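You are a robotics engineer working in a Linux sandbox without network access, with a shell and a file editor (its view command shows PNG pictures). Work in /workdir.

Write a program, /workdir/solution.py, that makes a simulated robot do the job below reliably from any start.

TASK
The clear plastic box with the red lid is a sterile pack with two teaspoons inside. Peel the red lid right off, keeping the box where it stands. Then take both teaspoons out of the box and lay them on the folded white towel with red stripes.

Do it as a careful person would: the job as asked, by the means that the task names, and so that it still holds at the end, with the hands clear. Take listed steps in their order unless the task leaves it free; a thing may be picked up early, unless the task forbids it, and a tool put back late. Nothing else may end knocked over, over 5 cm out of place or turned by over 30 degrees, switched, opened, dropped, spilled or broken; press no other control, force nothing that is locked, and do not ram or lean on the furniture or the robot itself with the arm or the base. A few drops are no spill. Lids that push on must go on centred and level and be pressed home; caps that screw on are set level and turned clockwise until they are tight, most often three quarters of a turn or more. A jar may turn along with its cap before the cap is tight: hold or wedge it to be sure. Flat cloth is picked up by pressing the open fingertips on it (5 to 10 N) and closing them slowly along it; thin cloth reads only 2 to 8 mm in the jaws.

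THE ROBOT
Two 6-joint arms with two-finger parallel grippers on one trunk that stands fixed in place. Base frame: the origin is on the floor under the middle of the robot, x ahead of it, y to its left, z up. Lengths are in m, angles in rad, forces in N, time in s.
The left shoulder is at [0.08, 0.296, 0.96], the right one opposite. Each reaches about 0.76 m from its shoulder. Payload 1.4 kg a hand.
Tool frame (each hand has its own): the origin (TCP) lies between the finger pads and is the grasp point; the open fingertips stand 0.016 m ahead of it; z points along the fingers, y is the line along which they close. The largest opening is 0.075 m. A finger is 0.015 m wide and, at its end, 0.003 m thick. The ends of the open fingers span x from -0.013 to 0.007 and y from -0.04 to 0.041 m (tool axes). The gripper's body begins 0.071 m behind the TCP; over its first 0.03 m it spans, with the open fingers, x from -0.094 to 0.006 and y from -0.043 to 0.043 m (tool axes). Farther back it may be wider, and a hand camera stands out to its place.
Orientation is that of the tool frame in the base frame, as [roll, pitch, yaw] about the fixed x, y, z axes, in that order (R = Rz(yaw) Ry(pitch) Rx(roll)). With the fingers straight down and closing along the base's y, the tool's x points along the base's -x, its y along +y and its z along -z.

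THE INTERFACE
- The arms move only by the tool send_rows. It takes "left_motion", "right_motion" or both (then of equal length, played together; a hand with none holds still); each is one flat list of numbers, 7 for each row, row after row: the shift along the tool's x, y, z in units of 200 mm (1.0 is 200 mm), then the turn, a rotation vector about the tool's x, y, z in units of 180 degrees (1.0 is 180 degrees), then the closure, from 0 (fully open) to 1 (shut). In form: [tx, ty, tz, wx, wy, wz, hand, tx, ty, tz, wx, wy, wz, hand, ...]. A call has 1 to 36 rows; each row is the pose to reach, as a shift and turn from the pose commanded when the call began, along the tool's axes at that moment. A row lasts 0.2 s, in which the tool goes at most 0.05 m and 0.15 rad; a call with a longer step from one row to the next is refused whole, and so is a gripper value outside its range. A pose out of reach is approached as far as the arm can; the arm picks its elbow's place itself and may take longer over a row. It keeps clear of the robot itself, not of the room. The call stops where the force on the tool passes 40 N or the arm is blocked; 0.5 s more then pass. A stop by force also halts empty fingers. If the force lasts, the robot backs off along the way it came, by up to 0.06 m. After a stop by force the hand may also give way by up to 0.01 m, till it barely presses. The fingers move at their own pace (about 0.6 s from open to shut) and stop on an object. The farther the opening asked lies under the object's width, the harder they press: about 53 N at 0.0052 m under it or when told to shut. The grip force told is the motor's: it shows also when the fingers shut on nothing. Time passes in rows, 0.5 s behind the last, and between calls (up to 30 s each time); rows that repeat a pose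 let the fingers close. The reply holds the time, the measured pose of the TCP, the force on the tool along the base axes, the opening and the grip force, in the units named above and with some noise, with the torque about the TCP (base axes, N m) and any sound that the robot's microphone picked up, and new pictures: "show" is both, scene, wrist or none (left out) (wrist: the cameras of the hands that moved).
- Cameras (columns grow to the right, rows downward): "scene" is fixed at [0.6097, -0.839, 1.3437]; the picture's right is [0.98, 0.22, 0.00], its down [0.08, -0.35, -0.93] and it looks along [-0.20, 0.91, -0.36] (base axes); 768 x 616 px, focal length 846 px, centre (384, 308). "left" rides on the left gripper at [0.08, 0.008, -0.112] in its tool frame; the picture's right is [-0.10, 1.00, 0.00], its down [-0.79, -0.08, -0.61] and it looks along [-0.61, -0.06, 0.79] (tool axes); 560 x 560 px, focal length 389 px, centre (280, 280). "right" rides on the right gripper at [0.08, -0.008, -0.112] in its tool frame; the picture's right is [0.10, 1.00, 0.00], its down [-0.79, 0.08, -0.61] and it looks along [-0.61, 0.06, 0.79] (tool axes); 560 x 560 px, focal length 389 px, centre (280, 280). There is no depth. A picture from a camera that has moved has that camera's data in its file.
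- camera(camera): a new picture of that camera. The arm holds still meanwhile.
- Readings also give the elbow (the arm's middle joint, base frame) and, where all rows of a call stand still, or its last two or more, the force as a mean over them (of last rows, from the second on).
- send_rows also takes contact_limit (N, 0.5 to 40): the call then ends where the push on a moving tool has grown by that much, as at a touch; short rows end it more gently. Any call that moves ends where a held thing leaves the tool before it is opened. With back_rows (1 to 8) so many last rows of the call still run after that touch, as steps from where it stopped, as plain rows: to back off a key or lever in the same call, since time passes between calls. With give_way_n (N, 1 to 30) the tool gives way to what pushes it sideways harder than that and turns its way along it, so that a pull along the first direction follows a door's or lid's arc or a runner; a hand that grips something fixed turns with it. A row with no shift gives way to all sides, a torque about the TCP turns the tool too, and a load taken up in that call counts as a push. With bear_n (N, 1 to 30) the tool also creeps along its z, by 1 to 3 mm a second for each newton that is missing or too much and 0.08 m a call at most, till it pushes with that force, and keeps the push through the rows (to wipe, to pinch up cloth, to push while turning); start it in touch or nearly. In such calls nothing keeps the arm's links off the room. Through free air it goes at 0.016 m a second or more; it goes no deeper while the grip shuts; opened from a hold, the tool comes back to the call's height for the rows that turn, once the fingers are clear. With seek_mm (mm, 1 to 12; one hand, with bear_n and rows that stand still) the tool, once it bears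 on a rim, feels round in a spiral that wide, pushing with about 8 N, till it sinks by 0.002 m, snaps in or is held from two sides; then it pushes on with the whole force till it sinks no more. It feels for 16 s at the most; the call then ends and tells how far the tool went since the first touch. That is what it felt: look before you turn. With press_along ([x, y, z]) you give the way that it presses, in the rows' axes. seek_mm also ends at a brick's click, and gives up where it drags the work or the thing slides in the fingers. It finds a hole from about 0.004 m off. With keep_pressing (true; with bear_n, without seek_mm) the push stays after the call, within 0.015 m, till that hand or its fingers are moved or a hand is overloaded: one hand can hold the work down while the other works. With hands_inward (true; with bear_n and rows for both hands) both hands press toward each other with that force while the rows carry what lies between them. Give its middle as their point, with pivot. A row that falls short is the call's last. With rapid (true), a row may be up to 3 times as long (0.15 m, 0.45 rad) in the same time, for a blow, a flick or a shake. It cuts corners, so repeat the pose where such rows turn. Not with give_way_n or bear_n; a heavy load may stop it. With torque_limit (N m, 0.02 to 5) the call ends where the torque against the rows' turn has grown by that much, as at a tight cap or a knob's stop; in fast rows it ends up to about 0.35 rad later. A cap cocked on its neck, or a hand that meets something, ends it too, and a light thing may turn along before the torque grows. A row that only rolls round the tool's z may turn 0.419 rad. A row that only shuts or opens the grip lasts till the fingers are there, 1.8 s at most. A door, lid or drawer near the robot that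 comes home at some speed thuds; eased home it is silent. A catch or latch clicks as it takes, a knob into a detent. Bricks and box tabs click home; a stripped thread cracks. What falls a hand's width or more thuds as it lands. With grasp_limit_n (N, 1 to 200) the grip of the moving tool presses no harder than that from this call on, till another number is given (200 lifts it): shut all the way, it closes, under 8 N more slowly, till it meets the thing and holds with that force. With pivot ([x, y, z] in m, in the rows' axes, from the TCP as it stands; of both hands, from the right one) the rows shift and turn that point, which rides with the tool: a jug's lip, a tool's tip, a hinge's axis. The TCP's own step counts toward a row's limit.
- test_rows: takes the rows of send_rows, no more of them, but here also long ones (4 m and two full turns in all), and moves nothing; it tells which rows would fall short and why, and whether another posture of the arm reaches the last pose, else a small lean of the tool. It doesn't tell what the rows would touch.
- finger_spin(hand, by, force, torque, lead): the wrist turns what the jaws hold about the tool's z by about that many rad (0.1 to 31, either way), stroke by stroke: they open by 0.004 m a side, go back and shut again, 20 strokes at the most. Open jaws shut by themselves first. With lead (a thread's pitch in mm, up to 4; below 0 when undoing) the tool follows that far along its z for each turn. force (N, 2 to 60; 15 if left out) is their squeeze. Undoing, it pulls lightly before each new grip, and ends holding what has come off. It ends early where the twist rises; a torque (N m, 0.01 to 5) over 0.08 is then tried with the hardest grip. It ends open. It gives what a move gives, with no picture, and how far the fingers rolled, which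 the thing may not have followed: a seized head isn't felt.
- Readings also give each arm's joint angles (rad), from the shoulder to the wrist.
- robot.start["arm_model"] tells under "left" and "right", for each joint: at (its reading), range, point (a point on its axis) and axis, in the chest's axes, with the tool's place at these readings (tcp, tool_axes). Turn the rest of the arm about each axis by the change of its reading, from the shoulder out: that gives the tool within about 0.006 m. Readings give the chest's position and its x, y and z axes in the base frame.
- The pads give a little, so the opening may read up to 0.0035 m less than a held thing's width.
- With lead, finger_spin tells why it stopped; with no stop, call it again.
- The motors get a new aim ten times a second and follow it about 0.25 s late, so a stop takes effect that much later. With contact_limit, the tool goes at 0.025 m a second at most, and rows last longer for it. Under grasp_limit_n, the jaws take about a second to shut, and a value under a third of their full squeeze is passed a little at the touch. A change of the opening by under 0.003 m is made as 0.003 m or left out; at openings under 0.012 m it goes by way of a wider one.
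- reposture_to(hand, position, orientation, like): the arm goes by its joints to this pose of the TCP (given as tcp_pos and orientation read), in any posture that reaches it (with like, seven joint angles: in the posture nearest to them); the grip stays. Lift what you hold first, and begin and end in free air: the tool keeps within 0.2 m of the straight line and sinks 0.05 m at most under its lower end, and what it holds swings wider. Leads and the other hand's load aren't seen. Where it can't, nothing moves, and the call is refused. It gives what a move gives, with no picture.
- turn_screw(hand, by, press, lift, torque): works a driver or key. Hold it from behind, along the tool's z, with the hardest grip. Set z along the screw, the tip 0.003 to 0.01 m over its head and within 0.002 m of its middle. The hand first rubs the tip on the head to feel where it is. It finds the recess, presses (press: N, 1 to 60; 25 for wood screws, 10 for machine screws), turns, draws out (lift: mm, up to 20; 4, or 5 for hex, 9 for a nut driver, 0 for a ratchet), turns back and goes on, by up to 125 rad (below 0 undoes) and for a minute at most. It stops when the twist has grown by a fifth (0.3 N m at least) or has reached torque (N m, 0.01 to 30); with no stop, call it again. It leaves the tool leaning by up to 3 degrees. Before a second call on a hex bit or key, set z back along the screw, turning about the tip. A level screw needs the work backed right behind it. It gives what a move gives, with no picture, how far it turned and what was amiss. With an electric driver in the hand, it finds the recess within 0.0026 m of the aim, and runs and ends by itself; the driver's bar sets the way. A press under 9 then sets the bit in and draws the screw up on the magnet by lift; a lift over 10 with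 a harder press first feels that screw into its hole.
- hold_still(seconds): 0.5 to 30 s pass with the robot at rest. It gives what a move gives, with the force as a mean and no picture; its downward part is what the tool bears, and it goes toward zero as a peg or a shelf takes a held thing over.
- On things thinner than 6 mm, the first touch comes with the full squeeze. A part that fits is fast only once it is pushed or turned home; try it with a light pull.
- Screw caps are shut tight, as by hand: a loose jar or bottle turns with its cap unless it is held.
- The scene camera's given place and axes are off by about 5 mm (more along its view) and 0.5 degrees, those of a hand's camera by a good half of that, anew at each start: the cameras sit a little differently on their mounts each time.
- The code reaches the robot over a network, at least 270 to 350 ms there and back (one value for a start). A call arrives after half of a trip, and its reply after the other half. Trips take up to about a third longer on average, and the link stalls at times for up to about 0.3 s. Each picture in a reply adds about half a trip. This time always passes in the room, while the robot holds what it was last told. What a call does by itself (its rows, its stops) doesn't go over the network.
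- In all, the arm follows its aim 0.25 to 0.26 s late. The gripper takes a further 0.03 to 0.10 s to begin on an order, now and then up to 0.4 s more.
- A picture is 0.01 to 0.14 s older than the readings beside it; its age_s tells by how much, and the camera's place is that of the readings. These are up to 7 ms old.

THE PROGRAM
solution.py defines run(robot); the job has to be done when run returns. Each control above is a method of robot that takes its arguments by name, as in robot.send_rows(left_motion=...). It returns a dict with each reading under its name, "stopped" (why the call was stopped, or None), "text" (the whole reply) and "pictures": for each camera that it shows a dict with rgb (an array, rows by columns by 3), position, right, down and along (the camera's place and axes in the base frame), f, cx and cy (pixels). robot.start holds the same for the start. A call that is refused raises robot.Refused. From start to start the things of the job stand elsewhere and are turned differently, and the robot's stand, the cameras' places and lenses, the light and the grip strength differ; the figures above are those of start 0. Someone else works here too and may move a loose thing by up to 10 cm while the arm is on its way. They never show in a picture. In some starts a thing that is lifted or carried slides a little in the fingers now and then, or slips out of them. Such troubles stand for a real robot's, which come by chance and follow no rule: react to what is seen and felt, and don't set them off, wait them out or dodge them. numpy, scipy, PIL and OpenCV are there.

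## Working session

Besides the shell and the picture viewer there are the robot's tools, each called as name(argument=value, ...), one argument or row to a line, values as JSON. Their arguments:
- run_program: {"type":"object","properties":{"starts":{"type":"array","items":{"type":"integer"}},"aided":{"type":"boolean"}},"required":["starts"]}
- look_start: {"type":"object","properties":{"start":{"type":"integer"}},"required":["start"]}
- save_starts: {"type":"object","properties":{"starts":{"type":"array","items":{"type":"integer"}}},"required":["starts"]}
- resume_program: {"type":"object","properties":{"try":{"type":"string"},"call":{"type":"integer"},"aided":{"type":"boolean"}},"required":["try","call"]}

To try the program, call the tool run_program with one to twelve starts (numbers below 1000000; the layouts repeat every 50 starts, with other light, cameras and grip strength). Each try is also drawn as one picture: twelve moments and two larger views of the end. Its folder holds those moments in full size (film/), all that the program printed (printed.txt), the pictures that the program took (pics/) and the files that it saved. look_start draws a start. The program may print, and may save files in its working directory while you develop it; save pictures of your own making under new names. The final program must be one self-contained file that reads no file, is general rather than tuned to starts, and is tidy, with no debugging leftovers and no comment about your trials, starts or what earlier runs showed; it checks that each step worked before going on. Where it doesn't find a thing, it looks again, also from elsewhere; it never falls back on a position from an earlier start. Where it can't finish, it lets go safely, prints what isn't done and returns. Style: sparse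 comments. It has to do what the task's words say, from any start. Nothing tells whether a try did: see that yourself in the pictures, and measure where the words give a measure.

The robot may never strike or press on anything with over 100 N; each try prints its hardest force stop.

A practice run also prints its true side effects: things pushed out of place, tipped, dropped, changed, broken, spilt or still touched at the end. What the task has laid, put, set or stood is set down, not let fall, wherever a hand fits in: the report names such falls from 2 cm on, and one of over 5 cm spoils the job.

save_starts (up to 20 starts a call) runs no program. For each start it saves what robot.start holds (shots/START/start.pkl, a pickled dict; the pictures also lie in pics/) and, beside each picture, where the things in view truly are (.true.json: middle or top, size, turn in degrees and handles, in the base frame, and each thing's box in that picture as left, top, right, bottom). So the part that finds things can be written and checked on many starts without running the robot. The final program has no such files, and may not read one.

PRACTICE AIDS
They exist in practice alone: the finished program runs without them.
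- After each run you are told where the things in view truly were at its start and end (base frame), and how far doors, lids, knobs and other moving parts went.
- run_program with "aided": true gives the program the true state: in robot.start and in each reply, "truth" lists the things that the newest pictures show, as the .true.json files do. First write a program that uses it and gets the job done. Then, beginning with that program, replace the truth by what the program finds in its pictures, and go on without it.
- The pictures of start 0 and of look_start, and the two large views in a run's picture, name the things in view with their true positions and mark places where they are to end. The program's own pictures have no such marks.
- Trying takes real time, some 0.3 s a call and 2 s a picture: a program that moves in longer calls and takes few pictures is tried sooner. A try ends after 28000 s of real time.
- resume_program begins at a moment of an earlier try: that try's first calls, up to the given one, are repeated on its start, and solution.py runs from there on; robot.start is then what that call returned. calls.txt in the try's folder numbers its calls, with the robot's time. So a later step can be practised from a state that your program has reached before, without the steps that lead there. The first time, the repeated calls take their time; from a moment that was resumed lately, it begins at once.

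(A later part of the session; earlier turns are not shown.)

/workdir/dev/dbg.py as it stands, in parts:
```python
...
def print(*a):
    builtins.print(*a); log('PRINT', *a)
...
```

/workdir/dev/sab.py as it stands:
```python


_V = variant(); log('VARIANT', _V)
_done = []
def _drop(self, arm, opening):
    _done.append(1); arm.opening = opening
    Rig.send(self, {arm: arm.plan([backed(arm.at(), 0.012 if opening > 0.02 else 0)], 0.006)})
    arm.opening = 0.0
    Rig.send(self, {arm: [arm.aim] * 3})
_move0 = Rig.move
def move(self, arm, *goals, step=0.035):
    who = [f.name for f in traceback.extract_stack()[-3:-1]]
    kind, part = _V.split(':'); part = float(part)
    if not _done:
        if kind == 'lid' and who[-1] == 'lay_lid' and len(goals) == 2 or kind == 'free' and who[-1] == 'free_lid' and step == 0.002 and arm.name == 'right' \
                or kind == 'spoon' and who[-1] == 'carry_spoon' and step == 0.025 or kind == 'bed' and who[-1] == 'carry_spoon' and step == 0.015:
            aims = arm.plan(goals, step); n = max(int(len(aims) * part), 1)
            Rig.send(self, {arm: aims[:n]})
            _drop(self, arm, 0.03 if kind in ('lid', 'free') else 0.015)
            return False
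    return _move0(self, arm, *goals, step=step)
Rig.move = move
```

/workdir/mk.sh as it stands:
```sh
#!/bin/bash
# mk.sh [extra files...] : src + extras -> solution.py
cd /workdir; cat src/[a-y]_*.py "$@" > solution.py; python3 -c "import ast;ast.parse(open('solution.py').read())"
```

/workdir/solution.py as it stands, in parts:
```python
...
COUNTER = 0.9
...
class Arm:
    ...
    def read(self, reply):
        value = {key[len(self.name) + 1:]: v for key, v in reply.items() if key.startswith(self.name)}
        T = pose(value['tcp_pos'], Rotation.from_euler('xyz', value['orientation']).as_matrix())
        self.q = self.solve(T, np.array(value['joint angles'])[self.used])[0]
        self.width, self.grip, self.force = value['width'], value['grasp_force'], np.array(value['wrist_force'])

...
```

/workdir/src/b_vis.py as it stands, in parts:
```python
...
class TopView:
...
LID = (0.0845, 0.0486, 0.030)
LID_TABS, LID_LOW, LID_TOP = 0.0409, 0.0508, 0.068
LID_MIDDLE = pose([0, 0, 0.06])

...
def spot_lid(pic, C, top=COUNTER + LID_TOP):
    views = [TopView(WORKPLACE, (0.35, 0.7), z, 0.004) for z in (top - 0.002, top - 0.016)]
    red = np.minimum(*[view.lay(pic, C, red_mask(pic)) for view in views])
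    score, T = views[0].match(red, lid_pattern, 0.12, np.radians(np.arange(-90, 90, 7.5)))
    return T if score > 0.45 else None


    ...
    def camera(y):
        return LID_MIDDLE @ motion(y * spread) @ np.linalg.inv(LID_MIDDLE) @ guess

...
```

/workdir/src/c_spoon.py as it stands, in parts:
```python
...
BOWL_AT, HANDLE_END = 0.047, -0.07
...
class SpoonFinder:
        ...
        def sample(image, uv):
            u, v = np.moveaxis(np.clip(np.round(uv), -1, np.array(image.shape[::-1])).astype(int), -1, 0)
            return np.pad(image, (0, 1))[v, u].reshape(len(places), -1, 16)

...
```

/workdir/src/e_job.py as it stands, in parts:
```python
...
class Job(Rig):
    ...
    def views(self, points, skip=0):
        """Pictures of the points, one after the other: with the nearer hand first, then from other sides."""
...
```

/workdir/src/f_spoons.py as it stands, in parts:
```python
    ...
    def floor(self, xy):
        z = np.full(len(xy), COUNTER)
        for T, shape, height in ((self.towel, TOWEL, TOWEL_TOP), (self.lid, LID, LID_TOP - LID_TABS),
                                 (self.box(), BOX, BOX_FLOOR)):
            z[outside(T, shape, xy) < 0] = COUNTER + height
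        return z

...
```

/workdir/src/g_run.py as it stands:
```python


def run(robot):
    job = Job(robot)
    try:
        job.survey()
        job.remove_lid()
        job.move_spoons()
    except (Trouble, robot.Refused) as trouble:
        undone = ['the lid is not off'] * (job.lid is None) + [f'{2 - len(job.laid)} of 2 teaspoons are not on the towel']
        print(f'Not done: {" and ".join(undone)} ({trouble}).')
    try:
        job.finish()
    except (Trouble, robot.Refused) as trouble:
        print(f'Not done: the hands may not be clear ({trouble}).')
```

```bash
cd /workdir; sed -n '/lid_is_off/,$p' runs/042_start104/log.txt | sed 's/ lead=\[[^]]*\]//; s/ \[[0-9.]*\] / /' | tr -s ' ' | cut -c1-210 | head -70
```

```text
 step lid_is_off True [ 576. -296.] -90
#66 move/move R tip=[-226.9 -505.8 153.8] dip=61 F=[ 2.6 -0.7 2.1] w=75.0 g=0 
#67 move/move L tip=[-71.3 24.3 148.1] dip=64 F=[-4.4 3.8 -4.1] w=75.0 g=0 
 spoons left 0.62 [554.8 146. ] -2 d=6,1,-3 | 0.56 [553. 120.3] -0 d=4,1,-1 | 0.34 [567.6 165. ] -8 d=19,20,-9 
#69 move/move L tip=[-65.1 5.5 91.5] dip=54 F=[-4.1 1.8 -2.4] w=51.1 g=0 
#71 move/move L tip=[-2.3 14.6 33.9] dip=54 F=[ 3.6 -2.9 1. ] w=17.9 g=0 
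#72 move/move L tip=[-1. 14.2 11.2] dip=53 F=[ 1.9 -1.7 4.2] w=17.9 g=0 
 T: teaspoon [0.549, 0.144, 0.911] y1 t18
#73 take_spoon/jaws L tip=[ 0.2 13. 11. ] dip=53 F=[-1.9 1. 1.6] w=4.8 g=23 
 T: box [0.55, 0.133, 0.93] y0 t0; teaspoon [0.55, 0.144, 0.911] y2 t22; teaspoon [0.55, 0.12, 0.911] y1 t18
 take ('left', 0, 54) refit 0.62 [ 6.9 -1.1 1.7] d=12,1,-2
#74 move/move L tip=[-0.7 13.4 81.4] dip=53 F=[-6.9 3. -3.4] w=4.8 g=22 
 T: box [0.548, 0.132, 0.93] y-1 t0; teaspoon [0.548, 0.145, 0.982] y1 t22; towel [0.514, -0.089, 0.908] y107 t0; teaspoon [0.548, 0.12, 0.911] y0 t18
#75 carry_spoon/move L tip=[ -1.8 -49. 80.6] dip=52 F=[-10.9 6.9 -5.2] w=4.8 g=22 
 T: teaspoon [0.549, 0.084, 0.98] y1 t22
#76 move/_drop L tip=[ -2. -47.4 78.9] dip=52 F=[-1.6 0.4 -0.4] w=15.0 g=0 
 T: teaspoon [0.55, 0.086, 0.907] y-7 t0; teaspoon [0.548, 0.12, 0.911] y1 t18
#77 move/_drop L tip=[ -2.6 -47.1 79.3] dip=53 F=[-5.3 3.6 -2.5] w=0.0 g=10 
 step lay_spoon False
#78 move/move L tip=[-75.9 -18. 140.3] dip=65 F=[ 0. -0.9 -2.3] w=0.0 g=10 
 spoons left 0.57 [556.6 122.3] -1 d=9,2,-2 | 0.45 [564.2 88. ] -7 d=14,4,-0 | 0.33 [643.2 179.9] -1 F 
#80 move/move L tip=[-71.6 2.9 100.1] dip=53 F=[ 4.3 -1.5 1.8] w=17.9 g=0 
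#82 move/move L tip=[-8.2 -7.4 41.8] dip=53 F=[-5.5 1.2 -1.1] w=17.9 g=0 
#83 move/move L tip=[-6.7 -9.3 11.3] dip=53 F=[-0.9 0.3 1. ] w=17.9 g=0 
#84 take_spoon/jaws L tip=[-5.9 -9.3 10.3] dip=53 F=[-1. 0.3 1. ] w=5.1 g=22 
 T: teaspoon [0.548, 0.123, 0.911] y0 t0
 take ('left', 0, 54) refit 0.60 [ 2. -0.1 0.5] d=11,-1,-1
#85 move/move L tip=[-9.2 -8.9 75.7] dip=54 F=[-2.8 1.1 -2.1] w=5.1 g=22 
 T: teaspoon [0.55, 0.085, 0.907] y-7 t1; teaspoon [0.545, 0.124, 0.976] y0 t1; lid [0.571, -0.299, 0.918] y-91 t0
#86 move/move L tip=[ -68.1 -180.3 68.7] dip=52 F=[-3. 3.2 -0.5] w=5.1 g=22 
 T: teaspoon [0.491, -0.044, 0.967] y-41 t6
 see_towel left True 0.58 [512. -86.] -72
#88 move/move L tip=[ -33.2 -210. 58.4] dip=50 F=[-11.6 10.3 -4.6] w=5.1 g=22 
 T: teaspoon [0.527, -0.073, 0.956] y-41 t7
#89 move/move L tip=[ -38.8 -206.7 28.7] dip=53 F=[-0.8 0.7 1.9] w=5.1 g=22 
 T: box [0.548, 0.132, 0.93] y-1 t0; teaspoon [0.522, -0.069, 0.926] y-41 t6
#90 lay_spoon/jaws L tip=[ -39.1 -207.4 26.1] dip=53 F=[-0.3 0.7 0.1] w=18.2 g=0 
 T: towel [0.514, -0.089, 0.908] y107 t0; teaspoon [0.522, -0.069, 0.924] y-41 t5
#91 move/move L tip=[ -42.4 -200.5 47.9] dip=52 F=[-5.7 4.7 -2.9] w=18.2 g=0 
 step lay_spoon True
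#92 move/move L tip=[-222.2 249.8 155.8] dip=60 F=[-0.5 -0.8 -0.1] w=18.2 g=0 
#93 move/move R tip=[-112. -245.6 152.5] dip=68 F=[1.8 0.9 2.1] w=75.0 g=0 
 see_towel right True 0.75 [512. -90.] -71
 spoons right 0.54 [530.8 -64.3] -46 d=4,9,-5 | 0.28 [530.3 -72.3] 145 F | 0.21 [ 539.1 -162.6] 13 F 
#95 move/move R tip=[-238.8 -501. 150.6] dip=61 F=[ 2.6 -0.9 2.4] w=75.0 g=0 
#96 move/move L tip=[-80.4 -18.5 145.6] dip=64 F=[-5.5 2.9 -4.4] w=18.2 g=0 
 spoons left 0.47 [564. 86.8] -8 d=14,4,-1 | 0.42 [502.7 -13.8] -168 F | 0.35 [646.2 177. ] -2 F 
#98 move/move L tip=[-59.5 -17. 96.6] dip=53 F=[ 4.8 -2.5 1.9] w=18.2 g=0 
#100 move/move L tip=[ -3.4 -43.7 41.1] dip=52 F=[ 4.6 -1.8 1. ] w=18.2 g=0 
#101 move/move L tip=[ 5.5 -43.8 25.3] dip=50 F=[-0.8 -0.6 2.4] w=18.4 g=2 
 T: box [0.558, 0.132, 0.93] y-6 t0; teaspoon [0.55, 0.081, 0.907] y-10 t18
#102 take_spoon/jaws L tip=[ 5.8 -43.8 25.5] dip=50 F=[-1.4 -1. 5.5] w=17.5 g=16 
#103 take_spoon/jaws L tip=[ 1.9 -42.3 15.4] dip=51 F=[-0.2 0.4 1.5] w=23.5 g=0 
 T: box [0.558, 0.132, 0.93] y-5 t0
#104 move/move L tip=[ -1.2 -44. 81.5] dip=53 F=[-5.3 2.3 -1.9] w=23.5 g=0 
 take None refit 0.48 [3. 0.2 1.9] d=16,9,4
#105 move/move L tip=[-100.5 -41.8 130.9] dip=61 F=[-3.8 2. -4.2] w=23.5 g=0 
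 spoons left 0.57 [568.2 80. ] -10 d=18,2,-0 | 0.39 [530.1 -5.4] -169 F 
#107 move/move L tip=[-67.3 -54.9 97.1] dip=53 F=[0.2 0.8 1.7] w=19.3 g=0 
#109 move/move L tip=[ -0.2 -58.2 63.8] dip=48 F=[ 3. -3.4 7.8] w=19.3 g=0 
 T: box [0.569, 0.129, 0.935] y-4 t8
#110 move/move L tip=[-16.9 -51.6 8.9] dip=53 F=[ 1.9 -1.4 6.8] w=19.3 g=0 
 T: box [0.575, 0.15, 0.93] y-11 t0
#111 take_spoon/jaws L tip=[-15.5 -53.3 7.6] dip=52 F=[-2.8 -0.1 3.6] w=5.5 g=22 
 T: teaspoon [0.55, 0.076, 0.907] y-13 t19
 take ('left', 0, 54) refit 0.51 [-12.3 0.1 -2.1] d=5,5,0
#112 move/move L tip=[-18.8 -48.8 72.1] dip=54 F=[-7. 4.8 -3.2] w=5.5 g=22 
 T: teaspoon [0.547, 0.08, 0.971] y-12 t20; lid [0.571, -0.299, 0.918] y-91 t0
#113 move/move L tip=[-103.7 -205.8 47.3] dip=55 F=[ 5.3 -5. 1.9] w=5.5 g=22 
 T: teaspoon [0.465, -0.075, 0.944] y-40 t7
```

```bash
cd /workdir; echo "free:0.5 lid:0.1 free:0.6 lid:0.15" > dev/variant.txt; ./mk.sh dev/dbg.py dev/sab.py
```

```text
(no output)
```

run_program(
  starts=[62,66,69,70],
  aided=true,
)

```text
start 62: the program ran to its end; ended at 188 s after 99 calls; force stops 0; side effects: none; picture: runs/043_start62/film.png
truly, at the start (base frame, m): food box middle [0.55, 0.13, 0.93], turned 0.0 degrees; teaspoon middle [0.55, 0.142, 0.912], turned 1.0 degrees; folded tea towel middle [0.518, -0.156, 0.908], turned 175.0 degrees; teaspoon middle [0.55, 0.118, 0.911], turned 1.0 degrees; lid middle [0.55, 0.13, 0.959], turned 0.0 degrees; cutlery drawer middle [0.623, 0.406, 0.726], slid to 0.0 (shut 0.0, open 0.42); mug middle [0.72, 0.315, 0.947], turned -150.0 degrees; crockery cupboard door middle [0.427, -0.182, 0.475], turned to 0.0 degrees (shut 0.0, open 100.0)
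truly, at the end (base frame, m): food box middle [0.55, 0.128, 0.93], turned -1.0 degrees; teaspoon middle [0.491, -0.155, 0.924], turned -43.0 degrees; folded tea towel middle [0.518, -0.156, 0.908], turned 175.0 degrees; teaspoon middle [0.524, -0.133, 0.924], turned -47.0 degrees; lid middle [0.555, 0.049, 0.939], turned 3.0 degrees; mug middle [0.72, 0.315, 0.947], turned -150.0 degrees
truly, parts that move: cutlery drawer slides from 0 (shut) to 420 (open) mm: 0 at the start, 0 to 0 on the way, 0 at the end; crockery cupboard door turns from 0 (shut) to 100 (open) degrees: 0 at the start, 0 to 0 on the way, 0 at the end

start 66: the program ran to its end; ended at 262 s after 154 calls; force stops 0; side effects: none; picture: runs/043_start66/film.png
truly, at the start (base frame, m): food box middle [0.55, 0.13, 0.93], turned 0.0 degrees; teaspoon middle [0.55, 0.142, 0.912], turned 1.0 degrees; folded tea towel middle [0.49, -0.091, 0.908], turned 127.0 degrees; teaspoon middle [0.55, 0.118, 0.911], turned 1.0 degrees; lid middle [0.55, 0.13, 0.959], turned 0.0 degrees; cutlery drawer middle [0.623, 0.406, 0.726], slid to 0.0 (shut 0.0, open 0.42); turner middle [0.67, 0.233, 0.718], turned 0.0 degrees; cutlery tray middle [0.64, 0.49, 0.733], turned -90.0 degrees; mug middle [0.72, 0.315, 0.947], turned -150.0 degrees; crockery cupboard door middle [0.427, -0.182, 0.475], turned to 0.0 degrees (shut 0.0, open 100.0)
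truly, at the end (base frame, m): food box middle [0.567, 0.128, 0.93], turned 0.0 degrees; teaspoon middle [0.567, 0.141, 0.911], turned 1.0 degrees; folded tea towel middle [0.49, -0.091, 0.908], turned 127.0 degrees; teaspoon middle [0.567, 0.116, 0.911], turned 1.0 degrees; lid middle [0.567, 0.094, 0.962], turned 0.0 degrees; mug middle [0.72, 0.315, 0.947], turned -150.0 degrees
truly, parts that move: cutlery drawer slides from 0 (shut) to 420 (open) mm: 0 at the start, 0 to 0 on the way, 0 at the end; crockery cupboard door turns from 0 (shut) to 100 (open) degrees: 0 at the start, 0 to 0 on the way, 0 at the end
Not done: the lid is not off and 2 of 2 teaspoons are not on the towel (the lid does not come off).

start 69: the program ran to its end; ended at 529 s after 300 calls; force stops 0; side effects: none; picture: runs/043_start69/film.png
truly, at the start (base frame, m): food box middle [0.5, 0.08, 0.93], turned 0.0 degrees; teaspoon middle [0.5, 0.092, 0.912], turned 1.0 degrees; folded tea towel middle [0.519, -0.094, 0.908], turned -93.0 degrees; teaspoon middle [0.5, 0.068, 0.911], turned 1.0 degrees; cutlery drawer middle [0.573, 0.356, 0.726], slid to 0.0 (shut 0.0, open 0.42); lid middle [0.5, 0.08, 0.959], turned 0.0 degrees; mug middle [0.67, 0.265, 0.947], turned -150.0 degrees; side plate middle [0.72, 0.435, 0.91], turned -90.0 degrees; crockery cupboard door middle [0.377, -0.232, 0.475], turned to 0.0 degrees (shut 0.0, open 100.0)
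truly, at the end (base frame, m): food box middle [0.517, 0.08, 0.93], turned 3.0 degrees; teaspoon middle [0.5, -0.105, 0.924], turned -40.0 degrees; folded tea towel middle [0.519, -0.094, 0.908], turned -93.0 degrees; teaspoon middle [0.54, -0.073, 0.924], turned -34.0 degrees; lid middle [0.519, -0.273, 0.918], turned -30.0 degrees; mug middle [0.67, 0.265, 0.947], turned -150.0 degrees; cutlery drawer middle [0.573, 0.356, 0.726], slid to 0.0 (shut 0.0, open 0.42); side plate middle [0.72, 0.435, 0.91], turned -90.0 degrees
truly, parts that move: cutlery drawer slides from 0 (shut) to 420 (open) mm: 0 at the start, 0 to 0 on the way, 0 at the end; crockery cupboard door turns from 0 (shut) to 100 (open) degrees: 0 at the start, 0 to 0 on the way, 0 at the end; kettle switch turns from 0 (shut) to 14 (open) degrees: 0 at the start, 0 to 0 on the way, 0 at the end

start 70: the program ran to its end; ended at 280 s after 150 calls; force stops 0; side effects: none; picture: runs/043_start70/film.png
truly, at the start (base frame, m): food box middle [0.5, 0.08, 0.93], turned 0.0 degrees; teaspoon middle [0.5, 0.092, 0.912], turned 1.0 degrees; folded tea towel middle [0.478, -0.206, 0.908], turned -112.0 degrees; teaspoon middle [0.5, 0.068, 0.911], turned 1.0 degrees; cutlery drawer middle [0.573, 0.356, 0.726], slid to 0.0 (shut 0.0, open 0.42); lid middle [0.5, 0.08, 0.959], turned 0.0 degrees; mug middle [0.67, 0.265, 0.947], turned -150.0 degrees; side plate middle [0.72, 0.435, 0.91], turned -90.0 degrees; crockery cupboard door middle [0.377, -0.232, 0.475], turned to 0.0 degrees (shut 0.0, open 100.0)
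truly, at the end (base frame, m): food box middle [0.498, 0.079, 0.93], turned -3.0 degrees; teaspoon middle [0.452, -0.212, 0.924], turned -50.0 degrees; folded tea towel middle [0.478, -0.207, 0.908], turned -111.0 degrees; teaspoon middle [0.487, -0.197, 0.924], turned -54.0 degrees; lid middle [0.54, -0.446, 0.918], turned -101.0 degrees; mug middle [0.67, 0.265, 0.947], turned -150.0 degrees; cutlery drawer middle [0.573, 0.356, 0.726], slid to 0.0 (shut 0.0, open 0.42); side plate middle [0.72, 0.435, 0.91], turned -90.0 degrees; tumbler middle [0.7, 0.595, 0.946], turned -90.0 degrees
truly, parts that move: cutlery drawer slides from 0 (shut) to 420 (open) mm: 0 at the start, 0 to 0 on the way, 0 at the end; crockery cupboard door turns from 0 (shut) to 100 (open) degrees: 0 at the start, 0 to 0 on the way, 0 at the end
```

```bash
cd /workdir; grep -H VARIANT runs/043*/log.txt; for s in 66 69; do echo == $s; sed -n '/_drop/,$p' runs/043_start$s/log.txt | grep  "step\|heard\|lid \[\|see_lid.*False\|pinch_lid/jaws\|hold_box/jaws.*g=[1-9]\|free_lid/jaws" | sed 's/teaspoon[^;]*\(; \|$\)//g; s/towel[^;]*\(; \|$\)//g; s/ off=.*//; s/tip=.*F=\[[^]]*\]//' | tr -s ' ' | cut -c1-130 | head -48; done
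```

```text
runs/043_start62/log.txt:VARIANT lid:0.15
runs/043_start66/log.txt:VARIANT lid:0.1
runs/043_start69/log.txt:VARIANT free:0.6
runs/043_start70/log.txt:VARIANT free:0.5
== 66
 T: lid [0.548, 0.098, 0.963] y-4 t18
 step lid_is_off False
 step find_box None
 see_lid right False share=0.84 chi=29.8 box=[560.7 131.1] -2.2 [ -3.5 -34.3 -0.7 16.7 -1.3 -3.7]
 step reach_box False
 step lid_is_off False
 step find_box None
 see_lid right False share=0.83 chi=17.7 box=[570.9 136.5] -4.3 [-10.7 -40.5 -0.8 16.6 -1. -1.5]
 step reach_box False
 step lid_is_off False
 step find_box None
 T: box [0.567, 0.128, 0.93] y0 t0; lid [0.567, 0.094, 0.962] y0 t19
 step reach_box True
 see_lid right False share=0.76 chi=4.2 box=[580.1 129.7] -0.7 [ -9.3 -41.2 2.1 17.1 -0.1 -0.2]
 step pinch_lid False
 step lid_is_off False
 step find_box None
 see_lid left False share=0.72 chi=45.3 box=[580. 130.8] -0.2 [-12.1 -41.8 2.6 18.7 -0.1 -0.1]
 step reach_box False
 step lid_is_off False
 step find_box None
 see_lid right False share=0.83 chi=15.4 box=[588.3 136.8] -2.2 [-13.7 -45. -1.1 17.5 -0.9 0.7]
 step reach_box False
 step lid_is_off False
 step find_box None
== 69
 T: lid [0.501, 0.088, 0.968] y-1 t11
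 T: lid [0.501, 0.087, 0.968] y-1 t11
#51 [75.8] free_lid/jaws L w=70.2 g=6 
 T: box [0.503, 0.082, 0.93] y1 t0; lid [0.502, 0.088, 0.968] y2 t11
 step free_lid False
 step lid_is_off False
 step find_box None
 step reach_box True
 T: lid [0.502, 0.088, 0.968] y1 t11
#83 [132.5] pinch_lid/jaws R w=21.3 g=56 
 T: box [0.504, 0.085, 0.936] y1 t8; lid [0.503, 0.094, 0.974] y1 t7
 step pinch_lid False
 T: box [0.503, 0.083, 0.93] y-1 t0; lid [0.503, 0.089, 0.965] y-2 t10
 step lid_is_off False
 step find_box None
 T: box [0.504, 0.082, 0.93] y-1 t0; lid [0.504, 0.089, 0.965] y-1 t10
 step reach_box True
 T: box [0.504, 0.083, 0.93] y-1 t0; lid [0.504, 0.089, 0.965] y-2 t10
#114 [187.2] pinch_lid/jaws R w=21.6 g=56 
 T: box [0.505, 0.085, 0.936] y0 t10; lid [0.505, 0.097, 0.975] y0 t8
 step pinch_lid False
 T: box [0.505, 0.084, 0.93] y-2 t0; lid [0.505, 0.093, 0.965] y-2 t10
 step lid_is_off False
 step find_box None
 T: lid [0.506, 0.093, 0.965] y-2 t10
 T: box [0.507, 0.083, 0.93] y-2 t0; lid [0.508, 0.092, 0.965] y-2 t10
 step reach_box True
 T: box [0.508, 0.084, 0.931] y-2 t1; lid [0.508, 0.094, 0.966] y-1 t12
 T: box [0.508, 0.085, 0.93] y-2 t0; lid [0.508, 0.094, 0.965] y-2 t10
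#149 [242.8] pinch_lid/jaws R w=4.9 g=56 
 T: box [0.508, 0.091, 0.939] y-2 t14; lid [0.509, 0.119, 0.967] y0 t27
 step pinch_lid False
 T: box [0.507, 0.087, 0.93] y-4 t0; lid [0.509, 0.111, 0.964] y-3 t14
 T: lid [0.508, 0.109, 0.964] y-4 t13
 step lid_is_off False
 step find_box None
 T: box [0.513, 0.083, 0.93] y-4 t0; lid [0.514, 0.106, 0.964] y-4 t13
 step reach_box True
 see_lid right False share=0.72 chi=32.1 box=[504.5 76.1] 0.1 [ 9.5 31.3 4.6 -12.7 0.5 -4.5]
 step pinch_lid False
 T: lid [0.514, 0.106, 0.964] y-4 t14
 step lid_is_off False
 step find_box None
 T: box [0.514, 0.083, 0.93] y-4 t0; lid [0.515, 0.106, 0.964] y-4 t14
 step reach_box True
 T: box [0.515, 0.084, 0.93] y-5 t0; lid [0.517, 0.108, 0.964] y-5 t14
#211 [343.8] pinch_lid/jaws R w=15.4 g=56 
 T: lid [0.517, 0.109, 0.965] y-5 t16
```

```bash
cd /workdir; ./mk.sh; awk 'length>120{print FNR": "$0}' solution.py; python3 - <<'EOF'
import ast,collections
src=open('/workdir/solution.py').read(); t=ast.parse(src)
names=collections.Counter(n.id for n in ast.walk(t) if isinstance(n,ast.Name) and isinstance(n.ctx,ast.Load))
attrs=collections.Counter(n.attr for n in ast.walk(t) if isinstance(n,ast.Attribute) and isinstance(n.ctx,ast.Load))
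for n in ast.walk(t):
    if isinstance(n,(ast.Import,ast.ImportFrom)):
        for a in n.names:
            if not names[a.asname or a.name]: print('unused import',a.name)
    if isinstance(n,ast.FunctionDef) and not names[n.name] and not attrs[n.name] and not n.name.startswith('__'): print('unused def',n.name)
    if isinstance(n,ast.Attribute) and isinstance(n.ctx,ast.Store) and not attrs[n.attr]: print('unused attr',n.attr)
    if isinstance(n,ast.Name) and isinstance(n.ctx,ast.Store) and not names[n.id] and not attrs[n.id] and n.id!='_': print('unused name',n.id)
for f in ast.walk(t):
    if isinstance(f,ast.FunctionDef):
        ld={n.id for n in ast.walk(f) if isinstance(n,ast.Name) and isinstance(n.ctx,ast.Load)}
        for n in ast.walk(f):
            if isinstance(n,ast.Name) and isinstance(n.ctx,ast.Store) and n.id not in ld and n.id!='_': print('unused local',f.name,n.id)
        for a in f.args.args:
            if a.arg not in ld and a.arg!='self': print('unused arg',f.name,a.arg)
EOF
```

```text
322:         return np.column_stack([BOWL_AT + 0.022 * scale * np.cos(t), 0.0135 * scale * np.sin(t), 0.008 - 0.002 * np.cos(t)])
376:         return np.column_stack([(sample(self.edges, edges) * across).real.mean(2), sample(self.glints, inside)[:, 0].mean(1),
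941:         lids = (spot_lid(pic, self.camera(name, pic), COUNTER + LID_TOP - LID_TABS) for name, pic, _ in self.views([xy]))
1152:         undone = ['the lid is not off'] * (job.lid is None) + [f'{2 - len(job.laid)} of 2 teaspoons are not on the towel']
```

```bash
cd /workdir; python3 - <<'EOF'
def sub(f, a, b):
    s = open(f).read(); assert s.count(a) == 1, (f, a, s.count(a)); open(f, 'w').write(s.replace(a, b))
c='src/c_spoon.py'; e='src/e_job.py'; g='src/g_run.py'
sub(c, """        return np.column_stack([BOWL_AT + 0.022 * scale * np.cos(t), 0.0135 * scale * np.sin(t), 0.008 - 0.002 * np.cos(t)])
""", """        c, s = np.cos(t), np.sin(t)
        return np.column_stack([BOWL_AT + 0.022 * scale * c, 0.0135 * scale * s, 0.008 - 0.002 * c])
""")
sub(c, """        return np.column_stack([(sample(self.edges, edges) * across).real.mean(2), sample(self.glints, inside)[:, 0].mean(1),
                                sample(self.plain, inside).mean(2)])
""", """        return np.column_stack([(sample(self.edges, edges) * across).real.mean(2),
                                sample(self.glints, inside)[:, 0].mean(1), sample(self.plain, inside).mean(2)])
""")
sub(e, """        lids = (spot_lid(pic, self.camera(name, pic), COUNTER + LID_TOP - LID_TABS) for name, pic, _ in self.views([xy]))
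""", """        lids = (spot_lid(pic, self.camera(name, pic), COUNTER + LID_HEIGHT) for name, pic, _ in self.views([xy]))
""")
sub('src/b_vis.py', "LID_MIDDLE = pose", "LID_HEIGHT = LID_TOP - LID_TABS\nLID_MIDDLE = pose")
sub('src/f_spoons.py', "(self.lid, LID, LID_TOP - LID_TABS)", "(self.lid, LID, LID_HEIGHT)")
sub(g, """        undone = ['the lid is not off'] * (job.lid is None) + [f'{2 - len(job.laid)} of 2 teaspoons are not on the towel']
        print(f'Not done: {" and ".join(undone)} ({trouble}).')
""", """        lid = 'the lid is not off and ' if job.lid is None else ''
        print(f'Not done: {lid}{2 - len(job.laid)} of 2 teaspoons are not on the towel ({trouble}).')
""")
EOF
./mk.sh; awk 'length>120{print FNR": "$0}' solution.py; grep -n "#" solution.py; cp solution.py old/sol_044.py; cp -r src old/src_044; wc solution.py
```

```text
20:# Geometry
86:# Pictures
140:# The lid and its box
253:# The towel
273:# The open fingertips in the left hand's picture; the right one's is its mirror image
301:# The counter
314:# The spoons; a spoon's place is (x, y, yaw), with the bowl ahead
435:# The arms
438:LEAST_BEND = 0.75  # a straighter elbow reads its friction as a great force
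693:# The job
708:    # Looking
793:    # The lid
967:    # The spoons
 1159  6675 54196 solution.py
```

run_program(
  starts=[63,73,74,75,76,78,79,109],
)

```text
start 63: the program ran to its end; ended at 260 s after 140 calls; force stops 0; side effects: none; picture: runs/044_start63/film.png
truly, at the start (base frame, m): food box middle [0.55, 0.13, 0.93], turned 0.0 degrees; teaspoon middle [0.55, 0.142, 0.912], turned 1.0 degrees; folded tea towel middle [0.569, -0.049, 0.908], turned 10.0 degrees; teaspoon middle [0.55, 0.118, 0.911], turned 1.0 degrees; lid middle [0.55, 0.13, 0.959], turned 0.0 degrees; cutlery drawer middle [0.623, 0.406, 0.726], slid to 0.0 (shut 0.0, open 0.42); mug middle [0.72, 0.315, 0.947], turned -150.0 degrees; crockery cupboard door middle [0.427, -0.182, 0.475], turned to 0.0 degrees (shut 0.0, open 100.0)
truly, at the end (base frame, m): food box middle [0.56, 0.141, 0.93], turned 2.0 degrees; teaspoon middle [0.544, -0.057, 0.924], turned -34.0 degrees; folded tea towel middle [0.569, -0.052, 0.908], turned 11.0 degrees; teaspoon middle [0.573, -0.028, 0.924], turned -35.0 degrees; lid middle [0.571, -0.272, 0.918], turned -87.0 degrees; mug middle [0.72, 0.315, 0.947], turned -150.0 degrees; cutlery drawer middle [0.623, 0.406, 0.726], slid to 0.0 (shut 0.0, open 0.42)
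truly, parts that move: cutlery drawer slides from 0 (shut) to 420 (open) mm: 0 at the start, 0 to 0 on the way, 0 at the end; crockery cupboard door turns from 0 (shut) to 100 (open) degrees: 0 at the start, 0 to 0 on the way, 0 at the end

start 73: the program ran to its end; ended at 256 s after 144 calls; force stops 0; side effects: none; picture: runs/044_start73/film.png
truly, at the start (base frame, m): food box middle [0.55, 0.18, 0.93], turned 0.0 degrees; teaspoon middle [0.55, 0.192, 0.912], turned 1.0 degrees; folded tea towel middle [0.487, -0.1, 0.908], turned -40.0 degrees; teaspoon middle [0.55, 0.168, 0.911], turned 1.0 degrees; lid middle [0.55, 0.18, 0.959], turned 0.0 degrees; cutlery drawer middle [0.623, 0.456, 0.726], slid to 0.0 (shut 0.0, open 0.42); turner middle [0.67, 0.283, 0.718], turned 0.0 degrees; wooden spoon middle [0.67, 0.345, 0.716], turned 0.0 degrees; mug middle [0.72, 0.365, 0.947], turned -150.0 degrees; mug middle [0.73, 0.24, 0.947], turned 160.0 degrees; cutlery tray middle [0.64, 0.54, 0.733], turned -90.0 degrees
truly, at the end (base frame, m): food box middle [0.546, 0.181, 0.93], turned -1.0 degrees; teaspoon middle [0.459, -0.114, 0.924], turned -43.0 degrees; folded tea towel middle [0.479, -0.105, 0.908], turned -39.0 degrees; teaspoon middle [0.492, -0.09, 0.924], turned -46.0 degrees; mug middle [0.72, 0.365, 0.947], turned -150.0 degrees
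truly, parts that move: cutlery drawer slides from 0 (shut) to 420 (open) mm: 0 at the start, 0 to 0 on the way, 0 at the end; kettle switch turns from 0 (shut) to 14 (open) degrees: 0 at the start, 0 to 0 on the way, 0 at the end

start 74: the program ran to its end; ended at 204 s after 106 calls; force stops 0; side effects: none; picture: runs/044_start74/film.png
truly, at the start (base frame, m): food box middle [0.55, 0.13, 0.93], turned 0.0 degrees; teaspoon middle [0.55, 0.142, 0.912], turned 1.0 degrees; folded tea towel middle [0.478, -0.115, 0.908], turned 5.0 degrees; teaspoon middle [0.55, 0.118, 0.911], turned 1.0 degrees; lid middle [0.55, 0.13, 0.959], turned 0.0 degrees; cutlery drawer middle [0.623, 0.406, 0.726], slid to 0.0 (shut 0.0, open 0.42); mug middle [0.72, 0.315, 0.947], turned -150.0 degrees; crockery cupboard door middle [0.427, -0.182, 0.475], turned to 0.0 degrees (shut 0.0, open 100.0)
truly, at the end (base frame, m): food box middle [0.543, 0.133, 0.93], turned -3.0 degrees; teaspoon middle [0.458, -0.125, 0.924], turned -47.0 degrees; folded tea towel middle [0.476, -0.123, 0.908], turned 6.0 degrees; teaspoon middle [0.503, -0.09, 0.924], turned -50.0 degrees; mug middle [0.72, 0.315, 0.947], turned -150.0 degrees; cutlery drawer middle [0.623, 0.406, 0.726], slid to 0.0 (shut 0.0, open 0.42)
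truly, parts that move: cutlery drawer slides from 0 (shut) to 420 (open) mm: 0 at the start, 0 to 0 on the way, 0 at the end; crockery cupboard door turns from 0 (shut) to 100 (open) degrees: 0 at the start, 0 to 0 on the way, 0 at the end; kettle switch turns from 0 (shut) to 14 (open) degrees: 0 at the start, 0 to 0 on the way, 0 at the end

start 75: the program ran to its end; ended at 203 s after 106 calls; force stops 0; side effects: none; picture: runs/044_start75/film.png
truly, at the start (base frame, m): food box middle [0.55, 0.13, 0.93], turned 0.0 degrees; teaspoon middle [0.55, 0.142, 0.912], turned 1.0 degrees; folded tea towel middle [0.507, -0.06, 0.908], turned 22.0 degrees; teaspoon middle [0.55, 0.118, 0.911], turned 1.0 degrees; lid middle [0.55, 0.13, 0.959], turned 0.0 degrees; cutlery drawer middle [0.623, 0.406, 0.726], slid to 0.0 (shut 0.0, open 0.42); crockery cupboard door middle [0.427, -0.182, 0.475], turned to 0.0 degrees (shut 0.0, open 100.0)
truly, at the end (base frame, m): food box middle [0.549, 0.131, 0.93], turned -3.0 degrees; teaspoon middle [0.491, -0.064, 0.924], turned -37.0 degrees; folded tea towel middle [0.509, -0.061, 0.908], turned 21.0 degrees; teaspoon middle [0.532, -0.029, 0.924], turned -42.0 degrees; lid middle [0.593, -0.263, 0.918], turned -90.0 degrees
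truly, parts that move: cutlery drawer slides from 0 (shut) to 420 (open) mm: 0 at the start, 0 to 0 on the way, 0 at the end; crockery cupboard door turns from 0 (shut) to 100 (open) degrees: 0 at the start, 0 to 0 on the way, 0 at the end

start 76: the program ran to its end; ended at 177 s after 100 calls; force stops 0; side effects: none; picture: runs/044_start76/film.png
truly, at the start (base frame, m): food box middle [0.5, 0.18, 0.93], turned 0.0 degrees; teaspoon middle [0.5, 0.192, 0.912], turned 1.0 degrees; folded tea towel middle [0.481, 0.019, 0.908], turned -104.0 degrees; teaspoon middle [0.5, 0.168, 0.911], turned 1.0 degrees; lid middle [0.5, 0.18, 0.959], turned 0.0 degrees; cutlery drawer middle [0.573, 0.456, 0.726], slid to 0.0 (shut 0.0, open 0.42); mug middle [0.67, 0.365, 0.947], turned -150.0 degrees; mug middle [0.68, 0.24, 0.947], turned 160.0 degrees
truly, at the end (base frame, m): food box middle [0.5, 0.175, 0.93], turned 0.0 degrees; teaspoon middle [0.46, 0.007, 0.924], turned -33.0 degrees; folded tea towel middle [0.481, 0.019, 0.908], turned -104.0 degrees; teaspoon middle [0.489, 0.036, 0.924], turned -35.0 degrees; lid middle [0.511, -0.168, 0.918], turned -24.0 degrees; mug middle [0.67, 0.365, 0.947], turned -150.0 degrees; mug middle [0.68, 0.24, 0.947], turned 160.0 degrees; side plate middle [0.72, 0.535, 0.91], turned -90.0 degrees
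truly, parts that move: cutlery drawer slides from 0 (shut) to 420 (open) mm: 0 at the start, 0 to 0 on the way, 0 at the end

start 78: the program ran to its end; ended at 209 s after 106 calls; force stops 0; side effects: none; picture: runs/044_start78/film.png
truly, at the start (base frame, m): food box middle [0.55, 0.13, 0.93], turned 0.0 degrees; teaspoon middle [0.55, 0.142, 0.912], turned 1.0 degrees; folded tea towel middle [0.473, -0.102, 0.908], turned 82.0 degrees; teaspoon middle [0.55, 0.118, 0.911], turned 1.0 degrees; lid middle [0.55, 0.13, 0.959], turned 0.0 degrees; cutlery drawer middle [0.623, 0.406, 0.726], slid to 0.0 (shut 0.0, open 0.42); turner middle [0.67, 0.233, 0.718], turned 0.0 degrees; cutlery tray middle [0.64, 0.49, 0.733], turned -90.0 degrees; wooden spoon middle [0.67, 0.295, 0.716], turned 0.0 degrees; mug middle [0.72, 0.315, 0.947], turned -150.0 degrees; crockery cupboard door middle [0.427, -0.182, 0.475], turned to 0.0 degrees (shut 0.0, open 100.0)
truly, at the end (base frame, m): food box middle [0.554, 0.128, 0.93], turned 1.0 degrees; teaspoon middle [0.446, -0.111, 0.924], turned -41.0 degrees; folded tea towel middle [0.468, -0.106, 0.908], turned 83.0 degrees; teaspoon middle [0.498, -0.084, 0.924], turned -57.0 degrees; mug middle [0.72, 0.315, 0.947], turned -150.0 degrees
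truly, parts that move: cutlery drawer slides from 0 (shut) to 420 (open) mm: 0 at the start, 0 to 0 on the way, 0 at the end; crockery cupboard door turns from 0 (shut) to 100 (open) degrees: 0 at the start, 0 to 0 on the way, 0 at the end; kettle switch turns from 0 (shut) to 14 (open) degrees: 0 at the start, 0 to 0 on the way, 0 at the end

start 79: the program ran to its end; ended at 194 s after 102 calls; force stops 0; side effects: none; picture: runs/044_start79/film.png
truly, at the start (base frame, m): food box middle [0.55, 0.08, 0.93], turned 0.0 degrees; teaspoon middle [0.55, 0.092, 0.912], turned 1.0 degrees; folded tea towel middle [0.508, -0.11, 0.908], turned -8.0 degrees; teaspoon middle [0.55, 0.068, 0.911], turned 1.0 degrees; lid middle [0.55, 0.08, 0.959], turned 0.0 degrees; cutlery drawer middle [0.623, 0.356, 0.726], slid to 0.0 (shut 0.0, open 0.42); mug middle [0.72, 0.265, 0.947], turned -150.0 degrees; crockery cupboard door middle [0.427, -0.232, 0.475], turned to 0.0 degrees (shut 0.0, open 100.0)
truly, at the end (base frame, m): food box middle [0.555, 0.079, 0.93], turned 3.0 degrees; teaspoon middle [0.494, -0.117, 0.924], turned -41.0 degrees; folded tea towel middle [0.51, -0.112, 0.908], turned -9.0 degrees; teaspoon middle [0.533, -0.079, 0.924], turned -46.0 degrees; lid middle [0.569, -0.331, 0.918], turned -99.0 degrees; mug middle [0.72, 0.265, 0.947], turned -150.0 degrees; cutlery drawer middle [0.623, 0.356, 0.726], slid to 0.0 (shut 0.0, open 0.42)
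truly, parts that move: cutlery drawer slides from 0 (shut) to 420 (open) mm: 0 at the start, 0 to 0 on the way, 0 at the end; crockery cupboard door turns from 0 (shut) to 100 (open) degrees: 0 at the start, 0 to 0 on the way, 0 at the end

start 109: the program ran to its end; ended at 309 s after 158 calls; force stops 0; side effects: teaspoon was let fall 3 cm into its place; picture: runs/044_start109/film.png
truly, at the start (base frame, m): food box middle [0.5, 0.18, 0.93], turned 0.0 degrees; teaspoon middle [0.5, 0.192, 0.912], turned 1.0 degrees; folded tea towel middle [0.462, -0.094, 0.908], turned 136.0 degrees; teaspoon middle [0.5, 0.168, 0.911], turned 1.0 degrees; lid middle [0.5, 0.18, 0.959], turned 0.0 degrees; cutlery drawer middle [0.573, 0.456, 0.726], slid to 0.0 (shut 0.0, open 0.42); mug middle [0.67, 0.365, 0.947], turned -150.0 degrees; mug middle [0.68, 0.24, 0.947], turned 160.0 degrees
truly, at the end (base frame, m): food box middle [0.501, 0.176, 0.93], turned 2.0 degrees; teaspoon middle [0.489, 0.187, 0.936], turned 3.0 degrees; folded tea towel middle [0.464, -0.095, 0.908], turned 136.0 degrees; teaspoon middle [0.444, -0.1, 0.924], turned -40.0 degrees; lid middle [0.55, -0.327, 0.918], turned -99.0 degrees; mug middle [0.67, 0.365, 0.947], turned -150.0 degrees; mug middle [0.68, 0.24, 0.947], turned 160.0 degrees; side plate middle [0.72, 0.535, 0.91], turned -90.0 degrees
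truly, parts that move: cutlery drawer slides from 0 (shut) to 420 (open) mm: 0 at the start, 0 to 0 on the way, 0 at the end
Not done: 1 of 2 teaspoons are not on the towel (the teaspoons keep getting away).
```

View /workdir/runs/044_start109/film.png

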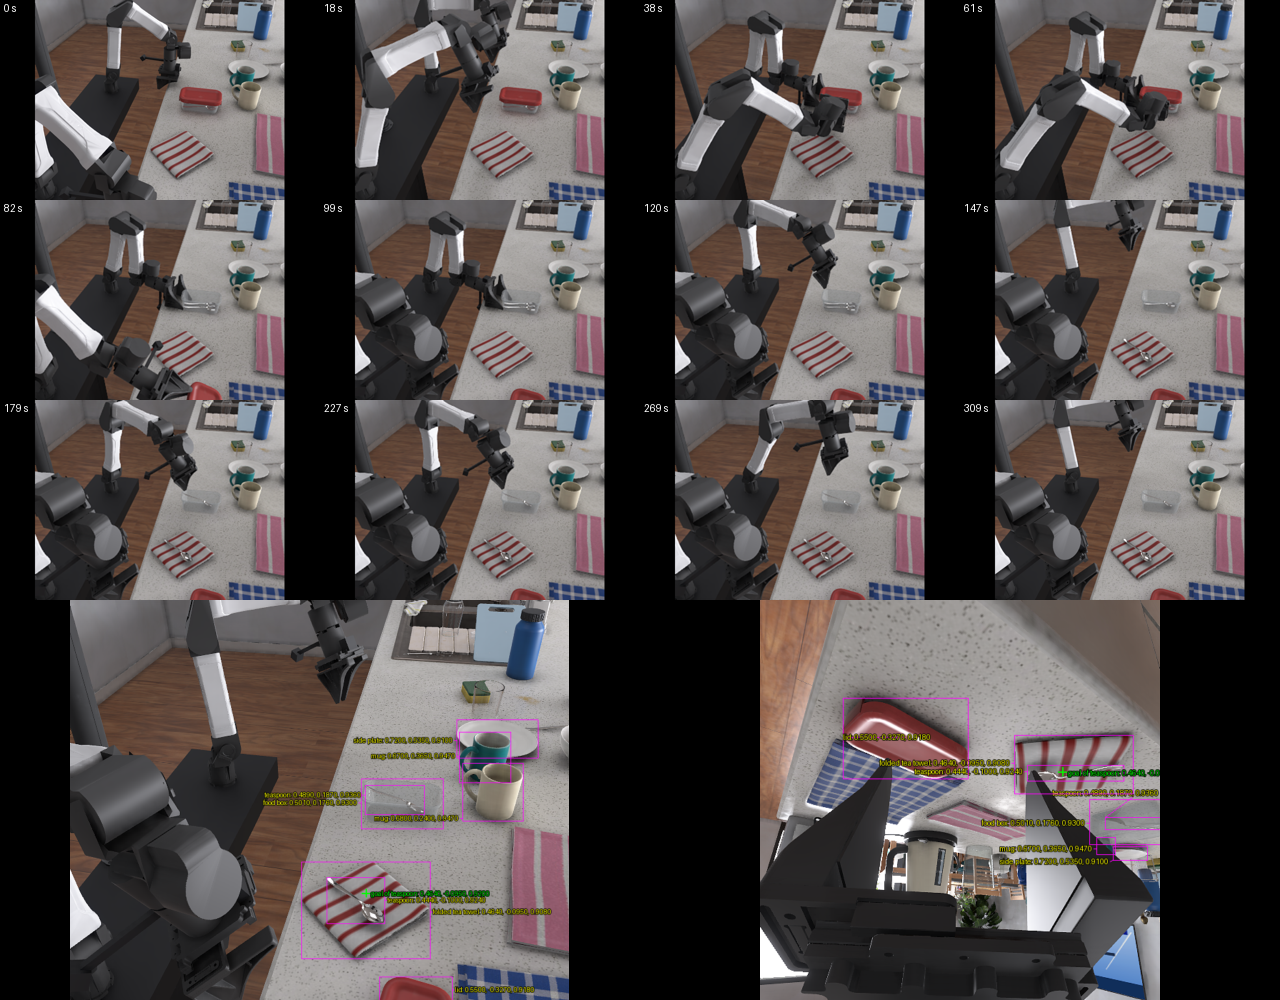

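```bash
cd /workdir; ./mk.sh dev/dbg.py; sed -n '60,112p' runs/044_start109/calls.txt | cut -c1-200; ls runs/044_start109/pics | grep png | tr '\n' ' '
```

```text
60 93.8 s send_rows
61 99.0 s send_rows
62 100.3 s send_rows
63 102.3 s send_rows
64 106.0 s send_rows
65 108.4 s send_rows
66 108.7 s camera
67 111.3 s send_rows
68 114.0 s send_rows
69 114.2 s camera
70 115.8 s send_rows
71 116.1 s camera
72 120.4 s send_rows
73 120.7 s camera
74 124.0 s send_rows
75 126.2 s send_rows
76 128.5 s send_rows
77 131.1 s send_rows
78 134.6 s send_rows
79 134.8 s camera
80 136.9 s send_rows
81 139.2 s send_rows
82 141.0 s send_rows
83 142.8 s send_rows
84 147.4 s send_rows
85 150.2 s send_rows
86 150.5 s camera
87 154.9 s send_rows
88 157.5 s send_rows
89 157.8 s camera
90 161.3 s send_rows
91 161.6 s camera
92 164.6 s send_rows
93 166.9 s send_rows
94 169.4 s send_rows
95 172.3 s send_rows
96 174.3 s send_rows
97 174.6 s camera
98 179.0 s send_rows
99 179.3 s camera
100 181.6 s send_rows
101 181.8 s camera
102 185.3 s send_rows
103 185.6 s camera
104 188.6 s send_rows
105 192.6 s send_rows
106 192.8 s camera
107 195.9 s send_rows
108 196.2 s camera
109 199.7 s send_rows
110 200.0 s camera
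111 204.8 s send_rows
112 208.7 s send_rows
000_left.png 000_right.png 000_scene.png 003_left.png 006_right.png 008_right.png 011_right.png 013_right.png 016_right.png 018_right.png 021_right.png 023_right.png 025_left.png 028_left.png 031_right.png 035_right.png 037_right.png 083_right.png 087_left.png 089_left.png 092_left.png 099_left.png 108_right.png 112_left.png 114_left.png 121_left.png 124_left.png 126_left.png 128_left.png 132_right.png 134_right.png 137_right.png 140_left.png 143_left.png 145_left.png 147_left.png 150_left.png 153_right.png 155_right.png 158_right.png 161_left.png 164_left.png 166_left.png 168_left.png 170_left.png 173_left.png 175_left.png 178_right.png 181_right.png 183_right.png 186_left.png 189_left.png 191_left.png 
```

run_program(
  starts=[109,63,73],
  aided=true,
)

```text
start 109: the program ran to its end; ended at 193 s after 106 calls; force stops 0; side effects: none; picture: runs/045_start109/film.png
truly, at the start (base frame, m): food box middle [0.5, 0.18, 0.93], turned 0.0 degrees; teaspoon middle [0.5, 0.192, 0.912], turned 1.0 degrees; folded tea towel middle [0.462, -0.094, 0.908], turned 136.0 degrees; teaspoon middle [0.5, 0.168, 0.911], turned 1.0 degrees; lid middle [0.5, 0.18, 0.959], turned 0.0 degrees; cutlery drawer middle [0.573, 0.456, 0.726], slid to 0.0 (shut 0.0, open 0.42); mug middle [0.67, 0.365, 0.947], turned -150.0 degrees; mug middle [0.68, 0.24, 0.947], turned 160.0 degrees
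truly, at the end (base frame, m): food box middle [0.499, 0.176, 0.93], turned -4.0 degrees; teaspoon middle [0.439, -0.101, 0.924], turned -43.0 degrees; folded tea towel middle [0.462, -0.094, 0.908], turned 136.0 degrees; teaspoon middle [0.487, -0.062, 0.924], turned -46.0 degrees; lid middle [0.541, -0.328, 0.918], turned -89.0 degrees; mug middle [0.67, 0.365, 0.947], turned -150.0 degrees; mug middle [0.68, 0.24, 0.947], turned 160.0 degrees; side plate middle [0.72, 0.535, 0.91], turned -90.0 degrees
truly, parts that move: cutlery drawer slides from 0 (shut) to 420 (open) mm: 0 at the start, 0 to 0 on the way, 0 at the end

start 63: the program ran to its end; ended at 226 s after 115 calls; force stops 0; side effects: none; picture: runs/045_start63/film.png
truly, at the start (base frame, m): food box middle [0.55, 0.13, 0.93], turned 0.0 degrees; teaspoon middle [0.55, 0.142, 0.912], turned 1.0 degrees; folded tea towel middle [0.569, -0.049, 0.908], turned 10.0 degrees; teaspoon middle [0.55, 0.118, 0.911], turned 1.0 degrees; lid middle [0.55, 0.13, 0.959], turned 0.0 degrees; cutlery drawer middle [0.623, 0.406, 0.726], slid to 0.0 (shut 0.0, open 0.42); mug middle [0.72, 0.315, 0.947], turned -150.0 degrees; crockery cupboard door middle [0.427, -0.182, 0.475], turned to 0.0 degrees (shut 0.0, open 100.0)
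truly, at the end (base frame, m): food box middle [0.549, 0.13, 0.93], turned -2.0 degrees; teaspoon middle [0.555, -0.059, 0.924], turned -32.0 degrees; folded tea towel middle [0.569, -0.049, 0.908], turned 10.0 degrees; teaspoon middle [0.578, -0.02, 0.924], turned -36.0 degrees; lid middle [0.567, -0.244, 0.918], turned -19.0 degrees; mug middle [0.72, 0.315, 0.947], turned -150.0 degrees; cutlery drawer middle [0.623, 0.406, 0.726], slid to 0.0 (shut 0.0, open 0.42)
truly, parts that move: cutlery drawer slides from 0 (shut) to 420 (open) mm: 0 at the start, 0 to 0 on the way, 0 at the end; crockery cupboard door turns from 0 (shut) to 100 (open) degrees: 0 at the start, 0 to 0 on the way, 0 at the end

start 73: the program ran to its end; ended at 257 s after 145 calls; force stops 0; side effects: none; picture: runs/045_start73/film.png
truly, at the start (base frame, m): food box middle [0.55, 0.18, 0.93], turned 0.0 degrees; teaspoon middle [0.55, 0.192, 0.912], turned 1.0 degrees; folded tea towel middle [0.487, -0.1, 0.908], turned -40.0 degrees; teaspoon middle [0.55, 0.168, 0.911], turned 1.0 degrees; lid middle [0.55, 0.18, 0.959], turned 0.0 degrees; cutlery drawer middle [0.623, 0.456, 0.726], slid to 0.0 (shut 0.0, open 0.42); turner middle [0.67, 0.283, 0.718], turned 0.0 degrees; wooden spoon middle [0.67, 0.345, 0.716], turned 0.0 degrees; mug middle [0.72, 0.365, 0.947], turned -150.0 degrees; mug middle [0.73, 0.24, 0.947], turned 160.0 degrees; cutlery tray middle [0.64, 0.54, 0.733], turned -90.0 degrees
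truly, at the end (base frame, m): food box middle [0.55, 0.181, 0.93], turned -3.0 degrees; teaspoon middle [0.459, -0.116, 0.924], turned -43.0 degrees; folded tea towel middle [0.481, -0.104, 0.908], turned -38.0 degrees; teaspoon middle [0.489, -0.085, 0.924], turned -45.0 degrees; mug middle [0.72, 0.365, 0.947], turned -150.0 degrees
truly, parts that move: cutlery drawer slides from 0 (shut) to 420 (open) mm: 0 at the start, 0 to 0 on the way, 0 at the end; kettle switch turns from 0 (shut) to 14 (open) degrees: 0 at the start, 0 to 0 on the way, 0 at the end
```

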